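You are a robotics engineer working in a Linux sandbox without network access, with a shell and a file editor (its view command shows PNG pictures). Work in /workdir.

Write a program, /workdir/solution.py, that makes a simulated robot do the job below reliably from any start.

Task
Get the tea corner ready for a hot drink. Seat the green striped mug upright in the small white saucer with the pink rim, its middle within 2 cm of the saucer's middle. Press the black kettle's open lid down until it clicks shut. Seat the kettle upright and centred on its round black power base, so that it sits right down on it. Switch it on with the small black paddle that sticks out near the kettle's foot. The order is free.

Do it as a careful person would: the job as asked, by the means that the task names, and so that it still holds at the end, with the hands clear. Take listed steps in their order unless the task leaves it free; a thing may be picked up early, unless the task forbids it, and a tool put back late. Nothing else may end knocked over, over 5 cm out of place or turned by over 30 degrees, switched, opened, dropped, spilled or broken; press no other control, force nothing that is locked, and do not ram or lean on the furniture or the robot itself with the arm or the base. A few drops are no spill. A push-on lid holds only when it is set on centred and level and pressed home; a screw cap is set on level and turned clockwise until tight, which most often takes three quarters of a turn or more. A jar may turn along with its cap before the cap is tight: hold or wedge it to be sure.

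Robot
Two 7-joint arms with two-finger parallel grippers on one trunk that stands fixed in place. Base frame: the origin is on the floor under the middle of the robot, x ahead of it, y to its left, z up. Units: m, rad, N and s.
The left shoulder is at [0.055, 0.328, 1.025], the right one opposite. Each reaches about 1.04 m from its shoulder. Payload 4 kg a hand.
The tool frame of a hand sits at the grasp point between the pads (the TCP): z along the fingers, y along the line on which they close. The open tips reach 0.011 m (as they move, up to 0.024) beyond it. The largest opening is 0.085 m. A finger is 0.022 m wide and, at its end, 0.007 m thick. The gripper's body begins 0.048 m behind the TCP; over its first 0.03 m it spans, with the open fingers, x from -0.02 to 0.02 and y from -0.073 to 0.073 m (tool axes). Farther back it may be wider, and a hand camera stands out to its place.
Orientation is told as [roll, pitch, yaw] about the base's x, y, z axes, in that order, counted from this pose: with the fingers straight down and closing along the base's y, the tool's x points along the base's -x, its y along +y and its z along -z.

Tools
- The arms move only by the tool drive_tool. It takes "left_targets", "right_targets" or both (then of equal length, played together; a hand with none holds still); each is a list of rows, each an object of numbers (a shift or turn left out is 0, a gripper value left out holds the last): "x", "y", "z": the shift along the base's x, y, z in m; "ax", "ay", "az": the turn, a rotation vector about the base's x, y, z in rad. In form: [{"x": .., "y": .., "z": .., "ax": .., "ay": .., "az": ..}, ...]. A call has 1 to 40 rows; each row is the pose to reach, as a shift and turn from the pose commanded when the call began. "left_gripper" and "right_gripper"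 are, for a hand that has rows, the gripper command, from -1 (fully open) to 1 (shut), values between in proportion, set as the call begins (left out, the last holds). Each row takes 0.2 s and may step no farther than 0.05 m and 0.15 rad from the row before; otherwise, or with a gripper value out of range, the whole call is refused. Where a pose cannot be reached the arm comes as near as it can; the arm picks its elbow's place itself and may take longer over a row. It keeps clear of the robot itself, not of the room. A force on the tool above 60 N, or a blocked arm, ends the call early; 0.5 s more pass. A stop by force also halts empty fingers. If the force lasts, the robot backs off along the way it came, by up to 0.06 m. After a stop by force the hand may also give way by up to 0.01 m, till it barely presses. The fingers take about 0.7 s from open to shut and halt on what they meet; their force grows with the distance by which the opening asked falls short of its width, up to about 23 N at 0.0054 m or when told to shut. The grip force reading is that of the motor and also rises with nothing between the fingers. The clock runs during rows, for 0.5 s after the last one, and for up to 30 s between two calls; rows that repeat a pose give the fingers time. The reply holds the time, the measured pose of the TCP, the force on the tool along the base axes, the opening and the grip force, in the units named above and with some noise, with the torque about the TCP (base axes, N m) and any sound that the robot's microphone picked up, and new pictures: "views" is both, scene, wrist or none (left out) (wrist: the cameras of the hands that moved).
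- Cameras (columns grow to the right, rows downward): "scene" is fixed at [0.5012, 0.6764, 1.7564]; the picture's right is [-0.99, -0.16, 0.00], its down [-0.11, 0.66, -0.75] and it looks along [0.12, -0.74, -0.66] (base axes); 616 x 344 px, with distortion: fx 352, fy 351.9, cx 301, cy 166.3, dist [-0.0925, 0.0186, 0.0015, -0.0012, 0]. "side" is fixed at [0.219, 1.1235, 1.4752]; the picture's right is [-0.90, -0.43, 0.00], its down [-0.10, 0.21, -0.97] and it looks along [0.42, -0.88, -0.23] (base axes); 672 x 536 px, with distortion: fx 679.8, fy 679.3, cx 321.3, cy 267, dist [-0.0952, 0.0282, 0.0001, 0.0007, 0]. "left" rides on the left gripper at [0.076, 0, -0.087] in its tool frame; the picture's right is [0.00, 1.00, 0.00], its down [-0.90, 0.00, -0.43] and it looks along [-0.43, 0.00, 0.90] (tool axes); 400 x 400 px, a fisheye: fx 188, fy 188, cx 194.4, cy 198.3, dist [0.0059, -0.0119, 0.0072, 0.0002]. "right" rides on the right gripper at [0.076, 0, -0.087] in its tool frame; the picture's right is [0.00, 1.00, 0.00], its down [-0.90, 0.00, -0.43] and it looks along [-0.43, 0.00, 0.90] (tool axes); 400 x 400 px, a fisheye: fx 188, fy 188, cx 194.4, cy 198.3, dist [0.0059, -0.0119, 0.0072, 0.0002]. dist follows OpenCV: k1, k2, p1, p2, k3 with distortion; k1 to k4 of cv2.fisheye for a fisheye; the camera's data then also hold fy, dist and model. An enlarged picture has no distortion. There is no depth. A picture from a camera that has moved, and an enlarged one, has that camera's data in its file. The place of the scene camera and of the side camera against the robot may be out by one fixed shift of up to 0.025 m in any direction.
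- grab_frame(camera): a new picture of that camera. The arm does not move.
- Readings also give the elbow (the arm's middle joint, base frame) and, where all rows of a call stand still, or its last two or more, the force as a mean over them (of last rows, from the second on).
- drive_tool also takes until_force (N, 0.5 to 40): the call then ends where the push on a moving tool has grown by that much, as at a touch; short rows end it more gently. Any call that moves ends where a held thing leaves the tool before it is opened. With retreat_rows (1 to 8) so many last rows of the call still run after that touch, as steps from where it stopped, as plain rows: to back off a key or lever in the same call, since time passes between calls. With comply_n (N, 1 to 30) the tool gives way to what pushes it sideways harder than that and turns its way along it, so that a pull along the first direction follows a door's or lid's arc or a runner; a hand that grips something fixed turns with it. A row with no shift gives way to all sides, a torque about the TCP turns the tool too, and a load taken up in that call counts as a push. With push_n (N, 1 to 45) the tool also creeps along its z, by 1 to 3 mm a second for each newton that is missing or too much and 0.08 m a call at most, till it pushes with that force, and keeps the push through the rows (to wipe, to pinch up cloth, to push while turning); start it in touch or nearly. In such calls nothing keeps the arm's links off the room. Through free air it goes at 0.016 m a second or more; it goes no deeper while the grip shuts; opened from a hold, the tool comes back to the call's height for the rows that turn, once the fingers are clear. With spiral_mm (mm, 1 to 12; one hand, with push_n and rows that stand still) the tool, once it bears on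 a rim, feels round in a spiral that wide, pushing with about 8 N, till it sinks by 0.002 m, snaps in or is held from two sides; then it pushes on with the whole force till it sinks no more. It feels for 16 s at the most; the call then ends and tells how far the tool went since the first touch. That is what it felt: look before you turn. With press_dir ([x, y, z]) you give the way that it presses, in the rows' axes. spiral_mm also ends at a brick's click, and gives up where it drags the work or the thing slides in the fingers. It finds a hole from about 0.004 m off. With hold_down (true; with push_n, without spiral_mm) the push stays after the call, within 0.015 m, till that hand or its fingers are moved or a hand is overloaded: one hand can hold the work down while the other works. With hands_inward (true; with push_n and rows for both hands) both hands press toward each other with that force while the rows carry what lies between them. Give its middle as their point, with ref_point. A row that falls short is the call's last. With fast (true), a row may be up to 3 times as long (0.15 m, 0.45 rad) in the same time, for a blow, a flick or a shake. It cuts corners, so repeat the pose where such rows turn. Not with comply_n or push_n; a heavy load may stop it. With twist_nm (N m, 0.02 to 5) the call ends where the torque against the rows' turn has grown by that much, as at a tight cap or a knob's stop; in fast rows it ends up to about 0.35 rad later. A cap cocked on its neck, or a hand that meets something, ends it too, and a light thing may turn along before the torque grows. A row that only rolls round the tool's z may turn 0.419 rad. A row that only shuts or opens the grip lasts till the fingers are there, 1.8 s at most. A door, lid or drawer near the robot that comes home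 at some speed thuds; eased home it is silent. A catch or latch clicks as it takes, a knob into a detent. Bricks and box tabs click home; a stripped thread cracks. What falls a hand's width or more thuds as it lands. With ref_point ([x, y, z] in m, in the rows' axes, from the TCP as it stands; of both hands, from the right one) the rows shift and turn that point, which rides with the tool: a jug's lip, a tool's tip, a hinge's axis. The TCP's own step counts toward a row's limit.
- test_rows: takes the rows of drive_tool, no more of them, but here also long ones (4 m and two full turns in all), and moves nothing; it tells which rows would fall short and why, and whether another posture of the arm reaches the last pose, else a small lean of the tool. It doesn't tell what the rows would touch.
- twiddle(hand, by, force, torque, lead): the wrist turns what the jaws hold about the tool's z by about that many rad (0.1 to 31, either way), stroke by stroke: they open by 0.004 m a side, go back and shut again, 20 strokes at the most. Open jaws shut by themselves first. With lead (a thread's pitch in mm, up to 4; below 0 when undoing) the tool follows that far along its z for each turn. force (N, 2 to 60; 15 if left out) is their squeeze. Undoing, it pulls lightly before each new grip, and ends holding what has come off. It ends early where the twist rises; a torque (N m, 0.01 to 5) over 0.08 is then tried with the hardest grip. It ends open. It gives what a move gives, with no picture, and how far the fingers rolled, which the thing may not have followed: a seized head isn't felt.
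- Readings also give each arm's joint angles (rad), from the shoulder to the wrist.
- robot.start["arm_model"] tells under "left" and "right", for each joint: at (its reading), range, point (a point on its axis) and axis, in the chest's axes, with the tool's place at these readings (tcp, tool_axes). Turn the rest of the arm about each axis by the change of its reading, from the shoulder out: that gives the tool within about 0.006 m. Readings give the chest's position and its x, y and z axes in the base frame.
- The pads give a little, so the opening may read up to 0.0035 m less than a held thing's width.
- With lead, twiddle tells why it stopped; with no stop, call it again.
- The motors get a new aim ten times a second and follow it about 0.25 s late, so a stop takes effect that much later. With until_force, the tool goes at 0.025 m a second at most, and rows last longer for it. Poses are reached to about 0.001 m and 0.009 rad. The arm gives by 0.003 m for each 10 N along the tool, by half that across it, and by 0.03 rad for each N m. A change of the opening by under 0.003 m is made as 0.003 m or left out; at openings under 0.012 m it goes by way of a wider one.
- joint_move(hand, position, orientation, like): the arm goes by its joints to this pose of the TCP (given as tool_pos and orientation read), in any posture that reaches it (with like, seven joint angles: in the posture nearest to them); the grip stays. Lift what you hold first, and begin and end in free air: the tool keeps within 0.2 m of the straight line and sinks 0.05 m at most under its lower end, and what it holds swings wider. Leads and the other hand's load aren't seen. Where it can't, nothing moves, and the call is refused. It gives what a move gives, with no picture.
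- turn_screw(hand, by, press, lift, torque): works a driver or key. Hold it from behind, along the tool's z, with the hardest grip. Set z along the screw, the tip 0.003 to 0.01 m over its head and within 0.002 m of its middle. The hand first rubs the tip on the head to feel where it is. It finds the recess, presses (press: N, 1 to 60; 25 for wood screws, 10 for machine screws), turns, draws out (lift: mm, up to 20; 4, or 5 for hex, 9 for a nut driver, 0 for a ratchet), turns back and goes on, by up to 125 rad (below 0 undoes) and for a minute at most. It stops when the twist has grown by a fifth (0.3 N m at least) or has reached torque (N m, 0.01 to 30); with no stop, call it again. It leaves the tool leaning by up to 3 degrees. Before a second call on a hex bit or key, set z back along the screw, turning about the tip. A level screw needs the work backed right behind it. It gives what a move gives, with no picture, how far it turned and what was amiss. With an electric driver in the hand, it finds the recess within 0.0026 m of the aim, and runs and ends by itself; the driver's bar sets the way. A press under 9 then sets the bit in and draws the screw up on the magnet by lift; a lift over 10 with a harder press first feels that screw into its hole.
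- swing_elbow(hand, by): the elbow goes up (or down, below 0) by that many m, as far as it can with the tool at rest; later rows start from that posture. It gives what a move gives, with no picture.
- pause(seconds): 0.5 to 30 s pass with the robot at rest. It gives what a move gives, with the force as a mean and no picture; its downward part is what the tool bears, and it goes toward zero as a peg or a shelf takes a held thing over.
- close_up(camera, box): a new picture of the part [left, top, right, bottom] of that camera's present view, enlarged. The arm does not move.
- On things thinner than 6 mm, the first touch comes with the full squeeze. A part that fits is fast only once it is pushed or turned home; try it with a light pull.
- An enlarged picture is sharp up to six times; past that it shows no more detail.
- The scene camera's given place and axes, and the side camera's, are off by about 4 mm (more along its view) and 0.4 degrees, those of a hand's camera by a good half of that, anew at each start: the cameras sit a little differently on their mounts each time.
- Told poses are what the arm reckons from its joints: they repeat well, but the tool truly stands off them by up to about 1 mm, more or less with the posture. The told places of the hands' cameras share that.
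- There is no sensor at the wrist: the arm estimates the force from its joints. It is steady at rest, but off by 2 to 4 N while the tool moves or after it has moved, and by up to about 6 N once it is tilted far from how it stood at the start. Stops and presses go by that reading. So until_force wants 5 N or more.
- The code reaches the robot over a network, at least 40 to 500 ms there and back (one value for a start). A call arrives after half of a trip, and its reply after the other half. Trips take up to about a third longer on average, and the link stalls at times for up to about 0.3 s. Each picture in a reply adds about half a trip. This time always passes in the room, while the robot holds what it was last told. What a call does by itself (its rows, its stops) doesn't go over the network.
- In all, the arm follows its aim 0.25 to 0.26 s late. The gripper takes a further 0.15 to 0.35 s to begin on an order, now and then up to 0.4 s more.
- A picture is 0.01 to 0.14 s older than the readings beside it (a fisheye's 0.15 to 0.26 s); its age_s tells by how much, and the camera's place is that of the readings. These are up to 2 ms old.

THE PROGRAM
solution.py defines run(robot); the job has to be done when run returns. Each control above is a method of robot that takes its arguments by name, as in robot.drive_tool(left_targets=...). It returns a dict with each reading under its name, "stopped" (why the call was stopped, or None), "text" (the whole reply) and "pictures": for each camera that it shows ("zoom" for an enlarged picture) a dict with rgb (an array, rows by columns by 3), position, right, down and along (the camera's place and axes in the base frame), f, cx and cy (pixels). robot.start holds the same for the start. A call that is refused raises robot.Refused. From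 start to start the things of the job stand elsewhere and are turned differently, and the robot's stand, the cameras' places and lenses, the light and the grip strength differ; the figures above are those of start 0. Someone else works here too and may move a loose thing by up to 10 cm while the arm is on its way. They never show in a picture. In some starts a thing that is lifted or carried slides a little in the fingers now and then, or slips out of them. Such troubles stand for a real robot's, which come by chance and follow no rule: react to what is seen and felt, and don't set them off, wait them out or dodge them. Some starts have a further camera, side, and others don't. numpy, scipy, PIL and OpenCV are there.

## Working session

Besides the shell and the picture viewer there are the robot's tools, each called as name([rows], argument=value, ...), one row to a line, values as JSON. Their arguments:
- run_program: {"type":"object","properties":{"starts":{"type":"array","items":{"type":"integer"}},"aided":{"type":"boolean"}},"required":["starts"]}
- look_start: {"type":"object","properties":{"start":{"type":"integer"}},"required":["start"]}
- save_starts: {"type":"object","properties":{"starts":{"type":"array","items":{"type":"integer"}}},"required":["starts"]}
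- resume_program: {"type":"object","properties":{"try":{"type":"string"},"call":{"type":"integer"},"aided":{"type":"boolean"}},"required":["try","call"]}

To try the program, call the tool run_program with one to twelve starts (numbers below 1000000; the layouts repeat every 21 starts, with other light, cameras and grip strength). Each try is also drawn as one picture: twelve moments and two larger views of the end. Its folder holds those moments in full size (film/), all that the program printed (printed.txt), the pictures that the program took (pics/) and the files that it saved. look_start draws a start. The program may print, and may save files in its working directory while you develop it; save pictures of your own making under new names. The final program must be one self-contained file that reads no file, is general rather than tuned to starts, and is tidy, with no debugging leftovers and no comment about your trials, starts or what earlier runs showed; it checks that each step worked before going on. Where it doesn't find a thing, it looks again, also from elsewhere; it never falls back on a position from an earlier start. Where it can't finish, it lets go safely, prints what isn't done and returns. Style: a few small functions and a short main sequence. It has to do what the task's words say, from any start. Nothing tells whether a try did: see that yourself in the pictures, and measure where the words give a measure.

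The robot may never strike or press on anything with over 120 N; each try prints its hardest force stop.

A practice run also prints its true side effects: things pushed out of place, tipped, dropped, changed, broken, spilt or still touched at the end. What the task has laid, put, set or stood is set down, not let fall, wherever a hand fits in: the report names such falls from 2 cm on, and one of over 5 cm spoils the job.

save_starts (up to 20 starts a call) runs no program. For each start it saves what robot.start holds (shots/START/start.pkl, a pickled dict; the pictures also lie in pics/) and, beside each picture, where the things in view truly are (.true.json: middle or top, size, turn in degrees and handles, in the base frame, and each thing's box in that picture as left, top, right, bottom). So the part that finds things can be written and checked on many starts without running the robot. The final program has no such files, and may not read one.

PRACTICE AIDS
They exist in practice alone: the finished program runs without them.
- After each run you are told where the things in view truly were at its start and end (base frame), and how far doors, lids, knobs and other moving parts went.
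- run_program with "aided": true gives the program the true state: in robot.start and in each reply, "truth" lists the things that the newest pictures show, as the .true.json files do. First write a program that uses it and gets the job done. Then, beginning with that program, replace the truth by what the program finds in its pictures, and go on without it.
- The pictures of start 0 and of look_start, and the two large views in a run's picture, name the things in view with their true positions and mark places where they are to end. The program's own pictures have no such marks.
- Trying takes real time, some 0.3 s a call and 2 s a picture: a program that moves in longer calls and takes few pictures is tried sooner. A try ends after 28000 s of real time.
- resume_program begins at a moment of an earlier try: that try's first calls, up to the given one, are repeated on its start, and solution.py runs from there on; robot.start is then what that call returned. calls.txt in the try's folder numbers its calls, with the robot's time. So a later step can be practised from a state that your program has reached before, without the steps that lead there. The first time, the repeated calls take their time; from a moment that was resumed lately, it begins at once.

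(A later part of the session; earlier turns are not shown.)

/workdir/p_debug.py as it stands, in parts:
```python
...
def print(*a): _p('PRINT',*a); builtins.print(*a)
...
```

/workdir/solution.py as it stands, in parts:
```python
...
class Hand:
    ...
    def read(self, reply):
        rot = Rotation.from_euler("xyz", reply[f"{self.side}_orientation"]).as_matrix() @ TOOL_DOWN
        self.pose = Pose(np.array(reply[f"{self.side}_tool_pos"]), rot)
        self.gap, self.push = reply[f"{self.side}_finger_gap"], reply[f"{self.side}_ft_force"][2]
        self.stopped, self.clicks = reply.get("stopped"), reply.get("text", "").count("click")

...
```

```bash
cd /workdir && cat meas.py | head -30
```

```text
import numpy as np,sys
lv=lambda a:np.array([np.cos(np.radians(a)),np.sin(np.radians(a))])
for l in sys.stdin:
    v=list(map(float,l.split()))
    if not v: continue
    n=v[0]; m=np.array(v[1:3]); s=np.array(v[4:6]); k=np.array(v[6:8]); b=np.array(v[9:11])
    print(int(n),'mug box middle %.1f mm, mug axis %.1f mm, kettle axis %.1f mm'%(1e3*np.linalg.norm(m-s),1e3*np.linalg.norm(m-.0205*lv(v[3])-s),1e3*np.linalg.norm(k-.029*lv(v[8])-b)))
```

```bash
cd /workdir && cmp solution.py old10/solution.py && echo same && wc -l solution.py && python -c "import ast;ast.parse(open('solution.py').read());print('ok')" && grep -nE "open\(|truth|pickle|imwrite|\.save|start [0-9]|trial|debug" solution.py; ls runs | tail -30; cat meas.py
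```

```text
same
813 solution.py
ok
048_start310
049_start163
049_start184
049_start226
049_start289
049_start310
050_start172
050_start173
050_start174
050_start175
050_start176
050_start177
050_start178
050_start179
050_start180
050_start181
050_start182
050_start183
051_start185
051_start186
051_start187
051_start188
051_start189
051_start190
051_start191
051_start192
051_start193
051_start194
051_start331
051_start352
import numpy as np,sys
lv=lambda a:np.array([np.cos(np.radians(a)),np.sin(np.radians(a))])
for l in sys.stdin:
    v=list(map(float,l.split()))
    if not v: continue
    n=v[0]; m=np.array(v[1:3]); s=np.array(v[4:6]); k=np.array(v[6:8]); b=np.array(v[9:11])
    print(int(n),'mug box middle %.1f mm, mug axis %.1f mm, kettle axis %.1f mm'%(1e3*np.linalg.norm(m-s),1e3*np.linalg.norm(m-.0205*lv(v[3])-s),1e3*np.linalg.norm(k-.029*lv(v[8])-b)))
```

```bash
cd /workdir && sed -n 480,813p solution.py
```

```text
        return [hand.look(thing.shape, pose, cover) for hand in hands]

    def guesses(self, thing, anywhere):
        """Where the thing may be: at its last place, else around that or anywhere on the counter."""
        regions = [(np.array([0.7, y, COUNTER]), (0.25, 0.17)) for y in (0.45, 0.15, -0.15, -0.45) if anywhere]
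        if thing.pose:
            regions.append((thing.standing(thing.pose).pos, (0.12, 0.12)))
            yield thing.pose
        views = self.look(thing)
        found = [locate(thing.shape, views, *region) for region in regions]
        found.sort(key=lambda pose: -match(thing.shape, views, pose))
        yield from [pose for rank, pose in enumerate(found) if all(apart(pose, p) > 0.03 for p in found[:rank])][:3]

    def spot(self, thing, needed=GLIMPSED, anywhere=False):
        """Look closely at each guess, and keep the best. Tells whether the thing showed as well as needed."""
        best = needed
        for guess in self.guesses(thing, anywhere):
            views = self.look(thing, guess)
            pose = locate(thing.shape, views, thing.standing(guess).pos, (0.03, 0.03), count=2000)
            if thing.near_seat(pose, 0.17):
                pose = tipped(thing.shape, views, pose)
            quality = match(thing.shape, views, pose)
            if quality > best:
                thing.pose, best = pose, quality
            if quality > SURELY_SEEN:
                break
        return best > needed

    def find(self, thing):
        """Look for the thing around its last place, else all over the counter, from one lookout after another."""
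        if thing.pose and self.spot(thing, SEEN):
            return
        self.clear_hands()
        lookouts = [(self.left, 0.18), (self.right, -0.18), (self.left, 0.42), (self.right, -0.42)]
        while not self.spot(thing, max(thing.unmistakable, SEEN if lookouts else 0), anywhere=True):
            if not lookouts:
                raise Trouble(f"the {thing.shape.name} can't be found")
            self.clear_hands()
            hand, y = lookouts.pop(0)
            hand.travel(Pose(np.array([0.5, y, COUNTER + 0.36]), facing(0, rad(42))))

    def has_moved(self, seat):
        """Whether a seat that should be covered surely shows elsewhere. If not, it keeps its place."""
        before = seat.pose
        self.spot(seat, seat.unmistakable)
        if apart(before, seat.pose) < 0.025:
            seat.pose = before
        return seat.pose is not before

    def find_with_seat(self, thing):
        self.find(thing)
        if not thing.near_seat(thing.pose, 0.1) or self.has_moved(thing.seat):
            self.find(thing.seat)

    def check_seated(self, thing, play, slant):
        """Look whether the thing stands upright in the middle of its seat."""
        self.find_with_seat(thing)
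        if apart(thing.pose, thing.seat.pose) / play + lean(thing.pose) / slant > 1:
            raise Trouble(f"the {thing.shape.name} does not stand in the middle of the {thing.seat.shape.name}")

    def still_at(self, thing, pose):
        return self.spot(thing) and apart(pose, thing.pose) < 0.02 and abs(wrap(yaw(pose) - yaw(thing.pose))) < rad(15)

    def approach(self, thing, plan, gap, bend=1):
        """Bring a hand close to its pose of work at the thing, planning anew whenever that stands otherwise."""
        for _ in range(4):
            planned = thing.standing(thing.pose)
            hand, work = plan(planned)
            (self.left if hand is self.right else self.right).go_home()
            hand.travel(backed(riding(work, planned, thing.pose), 0.1), bend, gap)
            if self.still_at(thing, planned):
                hand.reach(backed(riding(work, planned, thing.pose), 0.06), step=0.01, until_force=10)
                if self.still_at(thing, planned):
                    return hand, riding(work, planned, thing.pose)
            hand.move(backed(hand.pose, 0.05))
            self.find(thing)
        raise Trouble(f"the {thing.shape.name} does not stay in its place")

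    def clear_hands(self):
        """Set down what is held, and take both hands home."""
        for hand in self.hands:
            if hand.holding:
                if hand.gap > 0.012:
                    hand.move(raised(hand.pose, -0.06), step=0.003, until_force=7)
                hand.let_go()
            elif hand.pose.pos[2] < COUNTER + 0.17:
                hand.move(backed(hand.pose, 0.1), step=0.02)
        for hand in self.hands:
            hand.go_home()


def easiest_way(hands, point, azimuth, leeway, tilt):
    """The hand and pose that reach a point with little strain, pointing within leeway of the azimuth."""
    ways = [(hand, off, Pose(point, facing(azimuth + off, tilt)))
            for hand in hands for off in np.linspace(-leeway, leeway, 7)]
    hand, _, pose = min(ways, key=lambda way: way[0].strain(way[2]) + 0.3 * (way[1] / leeway) ** 2)
    return hand, pose


def carry(hand, thing, goal):
    """Bring the held thing to the goal, straight up first if it hangs lower than that."""
    rise = goal.pos[2] - thing.pose.pos[2]
    if rise > 0.005 and apart(thing.pose, goal) > 0.01:
        carry(hand, thing, raised(thing.pose, rise))
    way = [riding(hand.pose, thing.pose, between(thing.pose, goal, share)) for share in np.linspace(0.2, 1, 5)]
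    hand.reach(*way, step=0.016, spin=0.05)
    thing.pose = goal
    if hand.gap < hand.narrowest:
        raise Trouble(f"the {thing.shape.name} slipped")


def short_of(start, goal, distance):
    """The pose on the way from start to goal that has so far still to go."""
    return between(start, goal, max(0, 1 - distance / (apart(start, goal) + 1e-6)))


# ---------------------------------------------------------------- handling the kettle
# The fingers come from the side, rolled so that one wedges the handle from within, a little higher,
# and the other from without: the full kettle then can't swing forward between them.
# They are shut only part of the way, so that they can't twist the handle out of the wedge.

WEDGE = rad(33)
KETTLE_CARRIED, KETTLE_LOW = 0.042, 0.029


def easiest_facing(hand, grip, kettle, base):
    """The least strain with which the gripped kettle stands on the base, paddle toward the robot, and its angle."""
    return min((hand.strain(riding(grip, kettle, upright(base, 0, rad(angle))), -1) + awkward, rad(angle))
               for angle, awkward in ((160, 0), (145, 1), (230, 0), (245, 1)))


def handle_grip(hand, kettle, base):
    """The grip on the handle that is easiest both where the kettle stands and on the base."""
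    def grips():
        for side in (1, -1):
            for skew in rad([0, 15, 30]):
                rot = facing(yaw(kettle) - side * (np.pi / 2 + skew), rad(12)) @ turn([0, 0, -side * WEDGE])
                grip = Pose(place(kettle, GRIP), rot)
                yield max(hand.strain(grip, -1), easiest_facing(hand, grip, kettle, base)[0]) + 12 * skew, grip

    return min(grips(), key=lambda way: way[0])[1]


def see_held_kettle(corner, hand):
    """Look how the kettle hangs in the hand. A cord that presses on its foot can swing it aside."""
    kettle, swing = corner.kettle, (0.15, 0.15, 0.15) if corner.detour else (0.03, 0.15, 0.08)
    views, guess = corner.look(kettle, kettle.pose), Pose(hand.pose.pos - kettle.pose.rot @ GRIP, kettle.pose.rot)
    kettle.pose = fit(KETTLE, views, guess, [0.004, 0.01, 0.04, *swing], GRIP, 3000, trust=0.1)


def detour_for_cord(corner):
    """If the cord rises taut over the base: places beside the base by which the kettle's foot nudges it off.

    The last of them lies a little past the middle, since the cord pushes back.
    """
    views = [hand.look(TAUT_CORD, None, None) for hand in corner.hands]
    cord = fit(TAUT_CORD, views, upright(corner.base.pose, 0, 0), [0.04, 0.04, 0.02, 0, 0.1, np.pi / 2],
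               TAUT_CORD.middle * UP, 20000)
    if match(TAUT_CORD, views, cord) < 0.42:
        return []
    to_socket, to_robot = level(yaw(cord)), level(yaw(cord) + np.sign(yaw(cord)) * np.pi / 2)
    return [along * to_socket + across * to_robot
            for along, across in ((0.03, 0.11), (0.03, 0.06), (0.03, 0.02), (0.005, 0), (-0.007, -0.003))]


def bring_over_base(corner, hand, angle):
    """Carry the kettle till it hangs just over the base, with the other hand looking on from the side.

    Near the base it goes in short stretches, so that a kettle that slides down can't push the base far.
    """
    def beside_base(offset, height):
        return upright(Pose(base.pose.pos + offset, base.pose.rot), height, angle)

    kettle, base = corner.kettle, corner.base
    offsets = corner.detour or [0]
    entry = beside_base(offsets[0], KETTLE_CARRIED)
    for to_go in np.linspace(0.175, 0, 6):
        see_held_kettle(corner, hand)
        carry(hand, kettle, short_of(kettle.pose, entry, to_go))
    corner.left.travel(Pose(base.pose.pos + 0.3 * level(rad(110)) + 0.22 * UP, facing(rad(-70), rad(18))))
    for offset in corner.detour:
        see_held_kettle(corner, hand)
        corner.spot(base, SEEN)
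        carry(hand, kettle, beside_base(offset, KETTLE_LOW + 0.002))
    for slack in np.geomspace(0.003, 0.02, 7):
        see_held_kettle(corner, hand)
        if not corner.spot(base):
            carry(hand, kettle, upright(kettle.pose, 0.11, angle))
        elif apart(kettle.pose, base.pose) > 0.02 or lean(kettle.pose) > rad(6):
            carry(hand, kettle, upright(base.pose, KETTLE_CARRIED, angle))
        elif apart(kettle.pose, base.pose) > slack or kettle.pose.pos[2] > COUNTER + KETTLE_LOW + 0.007:
            carry(hand, kettle, upright(base.pose, KETTLE_LOW, angle))
        else:
            carry(hand, kettle, between(kettle.pose, beside_base(offsets[-1], KETTLE_LOW), 0.5))
            return
    raise Trouble("the kettle could not be centred over the base")


# ---------------------------------------------------------------- handling the mug

MUG_WAIST, MUG_CARRIED = 0.068, 0.036


def mug_grip(corner, mug):
    """A grip near the handle's line; on every other try slantwise, from the free side where the saucer is."""
    azimuth, leeway = yaw(mug) + (np.pi if abs(yaw(mug)) > np.pi / 2 else 0), rad(40)
    if corner.tries[seat_mug] % 2 == 0 and not corner.mug.near_seat(mug, 0.06):
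        from_saucer = wrap(heading(mug.pos - corner.saucer.pose.pos) - azimuth)
        azimuth, leeway = azimuth + np.clip(from_saucer, -leeway, leeway), rad(3)
    return easiest_way([corner.left], mug.pos + MUG_WAIST * UP, azimuth, leeway, rad(50))


def see_held_mug(mug, hand, origin):
    """Look into the held mug. If it has slid down, it is to be set down and gripped anew.

    While it still hangs it is first taken clear of the saucer's rim. Once it has landed, the hold is too poor for that.
    """
    mug.pose = fit(HELD_MUG, [hand.look(HELD_MUG, None, None)], mug.pose, [0.012, 0.012, 0.045, 0, 0, 0], count=3000)
    if hand.pose.pos[2] - mug.pose.pos[2] > MUG_WAIST + 0.015:
        if mug.near_seat(mug.pose, 0.08) and mug.pose.pos[2] > COUNTER + 0.011:
            carry(hand, mug, upright(short_of(origin, mug.seat.pose, 0.12), MUG_CARRIED, yaw(mug.pose)))
        raise Trouble("the mug slid down in the fingers")


def bring_over_saucer(corner, hand):
    """Carry the mug till it hangs over the saucer, with the hand turned so that it has the saucer in sight."""
    mug, saucer, origin = corner.mug, corner.saucer, corner.mug.pose
    azimuth = np.clip(heading(saucer.pose.pos - mug.pose.pos) + rad(45), rad(-80), rad(-35))
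    angle = yaw(mug.pose) + azimuth - heading(hand.pose.rot[:, 2])
    for _ in range(3):
        see_held_mug(mug, hand, origin)
        carry(hand, mug, upright(short_of(mug.pose, saucer.pose, 0.14), MUG_CARRIED, angle))
        corner.spot(saucer, SEEN)
        for to_go in (0.09, 0.06, 0.03, 0, 0):
            see_held_mug(mug, hand, origin)
            carry(hand, mug, upright(short_of(mug.pose, saucer.pose, to_go), MUG_CARRIED, angle))
        if not corner.has_moved(saucer):
            return
    raise Trouble("the mug could not be centred over the saucer")


# ---------------------------------------------------------------- the steps

def shut_lid(corner):
    """Press the kettle's lid shut"""
    def behind_lid(pose):
        return easiest_way(corner.hands, place(pose, [0.12, 0, 0.26]), yaw(pose) + np.pi, rad(50), rad(45))

    kettle = corner.kettle
    corner.find(kettle)
    hand, work = corner.approach(kettle, behind_lid, gap=0)
    knob = [on_lid(KNOB + 0.025 * UP, LID_OPEN)] + [on_lid(KNOB, angle) for angle in rad([82, 65, 45, 25, 12, 5])]
    behind, *sweep = (tip_at(place(kettle.pose, point), work.rot) for point in knob)
    hand.reach(behind, step=0.02)
    kettle.shape = KETTLE
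    hand.move(*sweep, step=0.008, until_force=15)
    clicked = hand.clicks or hand.press(depth=0.035, most=46)
    hand.move(backed(raised(hand.pose, 0.03), 0.06))
    if not clicked:
        raise Trouble("the lid did not click")


def seat_kettle(corner):
    """Seat the kettle on its base"""
    kettle, base, hand = corner.kettle, corner.base, corner.right
    corner.find_with_seat(kettle)
    corner.detour = corner.detour or detour_for_cord(corner)
    _, grip = corner.approach(kettle, lambda pose: (hand, handle_grip(hand, pose, base.pose)), gap=0.062, bend=-1)
    hand.reach(grip, step=0.008, until_force=10)
    empty = hand.push
    hand.grasp(0.032, 0.05, shut_to=0.03)
    _, angle = easiest_facing(hand, grip, kettle.pose, base.pose)
    carry(hand, kettle, upright(kettle.pose, KETTLE_CARRIED, yaw(kettle.pose)))
    if empty - hand.push < 4:
        raise Trouble("the kettle did not come up")
    bring_over_base(corner, hand, angle)
    hand.move(raised(hand.pose, -0.03), step=0.002, until_force=10)
    hand.let_go()
    corner.check_seated(kettle, play=0.0095, slant=rad(4))


def seat_mug(corner):
    """Seat the mug in the saucer"""
    mug = corner.mug
    corner.find_with_seat(mug)
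    hand, grip = corner.approach(mug, lambda pose: mug_grip(corner, pose), gap=WIDE)
    hand.reach(grip, step=0.008, until_force=8)
    hand.grasp(0.066, 0.083)
    carry(hand, mug, upright(mug.pose, MUG_CARRIED, yaw(mug.pose)))
    bring_over_saucer(corner, hand)
    hand.move(raised(hand.pose, -0.045), step=0.003, until_force=6)
    hand.let_go()
    corner.check_seated(mug, play=0.015, slant=rad(20))


def switch_on(corner):
    """Switch the kettle on"""
    def over_paddle(pose):
        point = place(pose, PADDLE @ [0.109, 0, 0.036])
        hand, way = easiest_way(corner.hands, point, heading(pose.pos - point), rad(45), rad(50))
        return hand, tip_at(*way)

    kettle = corner.kettle
    if seat_kettle not in corner.done:
        raise Trouble("the kettle is not on its base")
    hand, work = corner.approach(kettle, over_paddle, gap=0)
    hand.reach(work, step=0.015)
    if not (kettle.near_seat(kettle.pose, 0.02) and hand.press(depth=0.03, most=22)):
        corner.done.remove(seat_kettle)
        raise Trouble("the paddle did not stay down, so the kettle is to be seated anew")


STEPS = shut_lid, seat_kettle, seat_mug, switch_on
MOST_TRIES = 5


def attempt(step, corner, robot):
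    """Try a step, and leave the hands empty and at home."""
    corner.tries[step] += 1
    try:
        step(corner)
        corner.done.add(step)
    except (Trouble, robot.Refused) as trouble:
        print(f"{step.__doc__}: {trouble}.")
    corner.clear_hands()


def run(robot):
    corner = Corner(robot)
    corner.clear_hands()
    while pending := [step for step in STEPS if step not in corner.done and corner.tries[step] < MOST_TRIES]:
        attempt(pending[0], corner, robot)
    undone = [step.__doc__ for step in STEPS if step not in corner.done]
    print("Not done: " + "; ".join(undone) + "." if undone else "The tea corner is ready.")
```

```bash
cd /workdir && ls runs/051_start331 runs/051_start331/film runs/050_start183; cat runs/050_start183/printed.txt; tail -5 runs/051_start331/calls.txt; grep -n -i "mug" solution.py | sed -n 1,40p
```

```text
runs/050_start183:
calls.txt
film
film.png
pics
printed.txt
solution.py

runs/051_start331:
calls.txt
film
film.png
pics
printed.txt
solution.py

runs/051_start331/film:
00_0s.png
01_34s.png
02_53s.png
03_71s.png
04_99s.png
05_120s.png
06_149s.png
07_179s.png
08_211s.png
09_249s.png
10_293s.png
11_341s.png
Seat the mug in the saucer: the mug slid down in the fingers.
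Seat the mug in the saucer: the mug slid down in the fingers.
The tea corner is ready.
203 329.4 s drive_tool
204 331.2 s drive_tool
205 333.0 s drive_tool
206 339.3 s joint_move
207 340.8 s drive_tool
1:"""Get the tea corner ready: shut the kettle, seat it, switch it on, and put the mug in its saucer."""
152:MUG = Shape("mug", "green", (0.032, 0.011, 0.041, 0.096),
156:HELD_MUG = Shape("mug", "green or dark", None, np.r_[edges(ring(0.0385, 0.094), 0.001, 0.008),
470:        self.kettle, self.mug = Thing(OPEN_KETTLE, 0.39, self.base, 0.016), Thing(MUG, 0.55, self.saucer, 0.007)
678:# ---------------------------------------------------------------- handling the mug
680:MUG_WAIST, MUG_CARRIED = 0.068, 0.036
683:def mug_grip(corner, mug):
685:    azimuth, leeway = yaw(mug) + (np.pi if abs(yaw(mug)) > np.pi / 2 else 0), rad(40)
686:    if corner.tries[seat_mug] % 2 == 0 and not corner.mug.near_seat(mug, 0.06):
687:        from_saucer = wrap(heading(mug.pos - corner.saucer.pose.pos) - azimuth)
689:    return easiest_way([corner.left], mug.pos + MUG_WAIST * UP, azimuth, leeway, rad(50))
692:def see_held_mug(mug, hand, origin):
693:    """Look into the held mug. If it has slid down, it is to be set down and gripped anew.
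697:    mug.pose = fit(HELD_MUG, [hand.look(HELD_MUG, None, None)], mug.pose, [0.012, 0.012, 0.045, 0, 0, 0], count=3000)
698:    if hand.pose.pos[2] - mug.pose.pos[2] > MUG_WAIST + 0.015:
699:        if mug.near_seat(mug.pose, 0.08) and mug.pose.pos[2] > COUNTER + 0.011:
700:            carry(hand, mug, upright(short_of(origin, mug.seat.pose, 0.12), MUG_CARRIED, yaw(mug.pose)))
701:        raise Trouble("the mug slid down in the fingers")
705:    """Carry the mug till it hangs over the saucer, with the hand turned so that it has the saucer in sight."""
706:    mug, saucer, origin = corner.mug, corner.saucer, corner.mug.pose
707:    azimuth = np.clip(heading(saucer.pose.pos - mug.pose.pos) + rad(45), rad(-80), rad(-35))
708:    angle = yaw(mug.pose) + azimuth - heading(hand.pose.rot[:, 2])
710:        see_held_mug(mug, hand, origin)
711:        carry(hand, mug, upright(short_of(mug.pose, saucer.pose, 0.14), MUG_CARRIED, angle))
714:            see_held_mug(mug, hand, origin)
715:            carry(hand, mug, upright(short_of(mug.pose, saucer.pose, to_go), MUG_CARRIED, angle))
718:    raise Trouble("the mug could not be centred over the saucer")
761:def seat_mug(corner):
762:    """Seat the mug in the saucer"""
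763:    mug = corner.mug
764:    corner.find_with_seat(mug)
765:    hand, grip = corner.approach(mug, lambda pose: mug_grip(corner, pose), gap=WIDE)
768:    carry(hand, mug, upright(mug.pose, MUG_CARRIED, yaw(mug.pose)))
772:    corner.check_seated(mug, play=0.015, slant=rad(20))
792:STEPS = shut_lid, seat_kettle, seat_mug, switch_on
```

View /workdir/runs/051_start331/film.png

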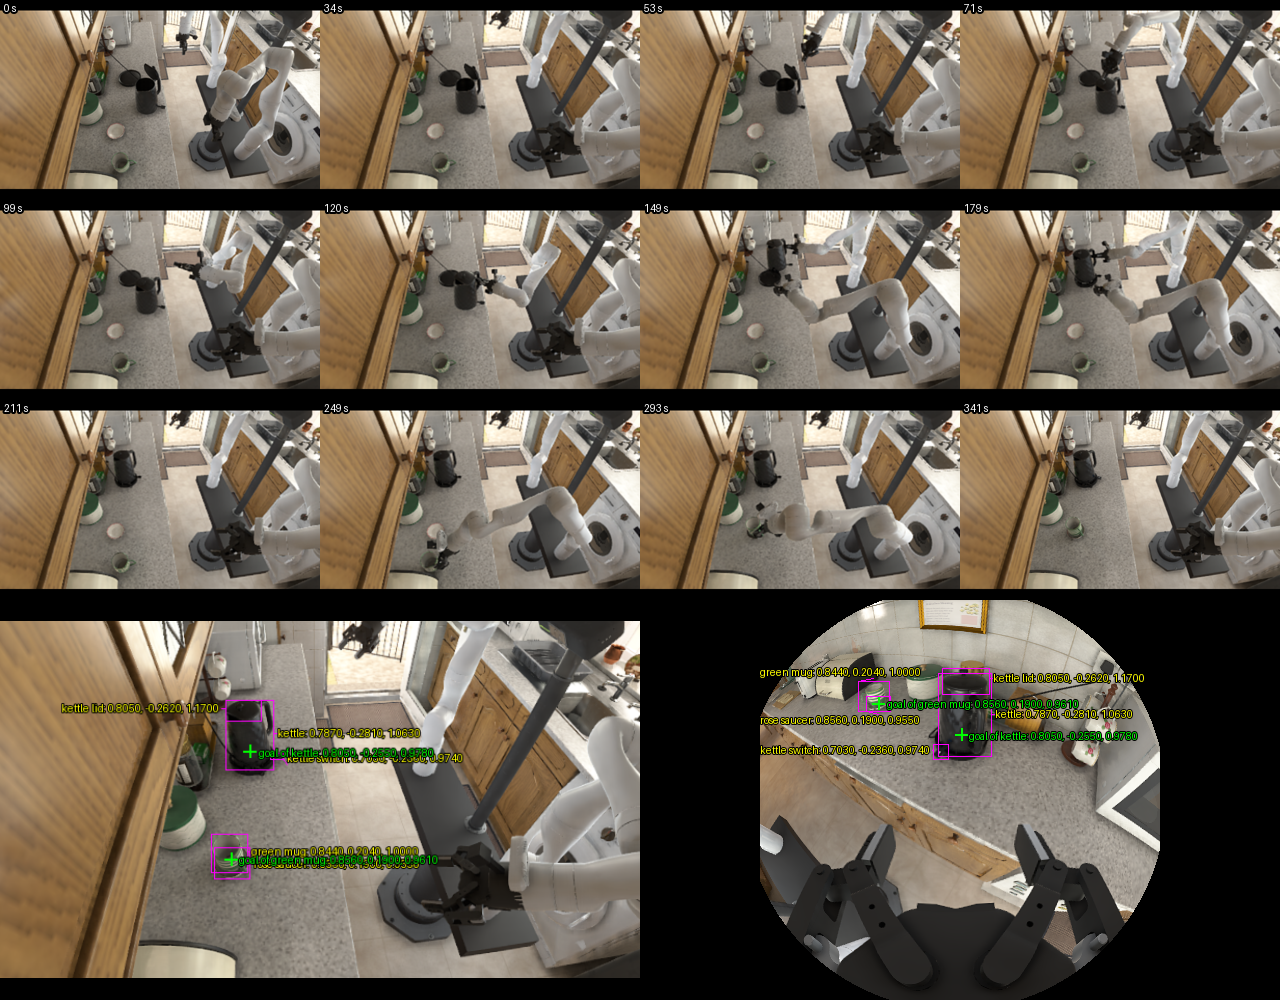

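```bash
cd /workdir && sed -n 120,175p solution.py; sed -n 440,480p solution.py
```

```text
def behind_cone(points, rays, r0, z0, r1, z1):
    """Which points are hidden by an upright cone, given the rays from the eye to them."""
    rays = rays / np.linalg.norm(rays[..., :2], axis=-1, keepdims=True)
    past_axis = (points * rays)[..., :2].sum(-1)
    chord = min(r0, r1) ** 2 - (points[..., :2] ** 2).sum(-1) + past_axis ** 2
    past_wall = past_axis - np.sqrt(np.abs(chord))
    return (chord > 0) & (past_wall > 0.015) & (points[..., 2] - past_wall * rays[..., 2] < z1)


def on_lid(points, opening):
    """Points of the shut lid, swung open about its hinge."""
    return HINGE + (np.asarray(points) - HINGE) @ turn([0, opening, 0]).T


Shape = namedtuple("Shape", "name cue cone edges middle size")

HINGE = np.array([0.059, 0, 0.209])
LID_OPEN = rad(82)
KNOB = np.array([-0.012, 0, 0.239])
GRIP = np.array([0.115, 0, 0.125])
PADDLE = turn(UP * rad(-60))

HANDLE = edges([[0.071, 0, 0.1885], [0.0925, 0, 0.189], [0.105, 0, 0.182], [0.1105, 0, 0.173], [0.1125, 0, 0.162],
                [0.1185, 0, 0.075], [0.1155, 0, 0.062], [0.1045, 0, 0.0505], [0.081, 0, 0.043]], 0.0098)
SWITCH = edges(np.array([[0.097, -0.013, 0.022], [0.1225, -0.013, 0.022], [0.1225, 0.013, 0.022],
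                         [0.097, 0.013, 0.022]]) @ PADDLE.T, spacing=0.004)
LID = edges(on_lid(np.maximum(ring(0.058, 0.209), [-0.041, -1, 0]), LID_OPEN))

OPEN_KETTLE = Shape("kettle", "dark", (0.0735, 0.011, 0.056, 0.206), np.r_[HANDLE, SWITCH, LID], 0.16, 0.2)
KETTLE = Shape("kettle", "dark", (0.0735, 0.011, 0.0555, 0.211), np.r_[HANDLE, SWITCH], 0.11, 0.18)
BASE = Shape("power base", "dark", (0.085, 0.001, 0.085, 0.026), np.zeros((0, 11)), 0.01, 0.12)
TAUT_CORD = Shape("cord", "dark", None, edges([[0.09, 0, 0.107], [0.46, 0, 0.28]], 0.003), 0.065, 0.4)
MUG = Shape("mug", "green", (0.032, 0.011, 0.041, 0.096),
            np.r_[edges(ring(0.039, 0.094), 0.0015),
                  edges([[0.045, 0, 0.082], [0.066, 0, 0.083], [0.075, 0, 0.068], [0.068, 0, 0.042],
                         [0.045, 0, 0.024]], 0.003, 0.008)], 0.05, 0.11)
HELD_MUG = Shape("mug", "green or dark", None, np.r_[edges(ring(0.0385, 0.094), 0.001, 0.008),
                                                       edges(ring(0.0308, 0.048), spacing=0.008)], 0.05, 0.11)
SAUCER = Shape("saucer", "pink", None, edges(ring(0.0495, 0.021), 0.001), 0.02, 0.09)


# ---------------------------------------------------------------- seeing

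GLIMPSED, SEEN, SURELY_SEEN = 0.33, 0.45, 0.6
FINGER_HOLES = np.array([[0.0195, way * y, z] for way in (1, -1) for y, z in ((0.0296, -0.0579), (0.0240, -0.0645))])


def project(picture, rays):
    """Columns and rows of rays given in the camera's axes."""
    x, y, z = np.moveaxis(rays, -1, 0)
    scale = 1 / np.maximum(z, 1e-3)
    if "dist" in picture:
        aside = np.hypot(x, y) + 1e-9
        angle = np.arctan2(aside, z)
        scale = angle * np.polyval([*picture["dist"][::-1], 1], angle ** 2) / aside
    return (np.float32(picture["cx"] + picture["f"] * x * scale),
            clicks, sunk = self.clicks, sunk + 0.006
        self.drive([[0, 0, z] for z in np.linspace(-0.002, sunk + 0.01, 7)])
        return clicks == 1 and not self.clicks


# ---------------------------------------------------------------- keeping track of the things

class Thing:
    """A thing's shape, a match that nothing else gives, the seat that it belongs on, and where it is thought to be."""

    def __init__(self, shape, unmistakable, seat=None, seat_height=0.0):
        self.shape, self.unmistakable, self.seat, self.seat_height = shape, unmistakable, seat, seat_height
        self.partner, self.pose = seat, None
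        if seat:
            seat.partner = self

    def near_seat(self, pose, distance):
        return self.seat and self.seat.pose and apart(pose, self.seat.pose) < distance

    def standing(self, pose):
        """The thing as it would stand at the pose: on the counter or on its seat."""
        return upright(pose, self.seat_height if self.near_seat(pose, 0.06) else 0, yaw(pose))


class Corner:
    """The two hands, the four things, and how the steps have gone."""

    def __init__(self, robot):
        self.left, self.right = self.hands = Hand(robot, "left"), Hand(robot, "right")
        self.base, self.saucer = Thing(BASE, 0.55), Thing(SAUCER, 0.39)
        self.kettle, self.mug = Thing(OPEN_KETTLE, 0.39, self.base, 0.016), Thing(MUG, 0.55, self.saucer, 0.007)
        self.tries, self.done, self.detour = Counter(), set(), []

    def look(self, thing, pose=None):
        """The hands' views, enlarged around the pose if there is one, and without the thing's partner.

        The hand that holds the kettle has no sight of the base.
        """
        partner, hands = thing.partner, [self.left] if thing is self.base and self.right.holding else self.hands
        cover = (partner.shape, partner.pose) if partner.pose and partner.shape.cone else None
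        return [hand.look(thing.shape, pose, cover) for hand in hands]
```

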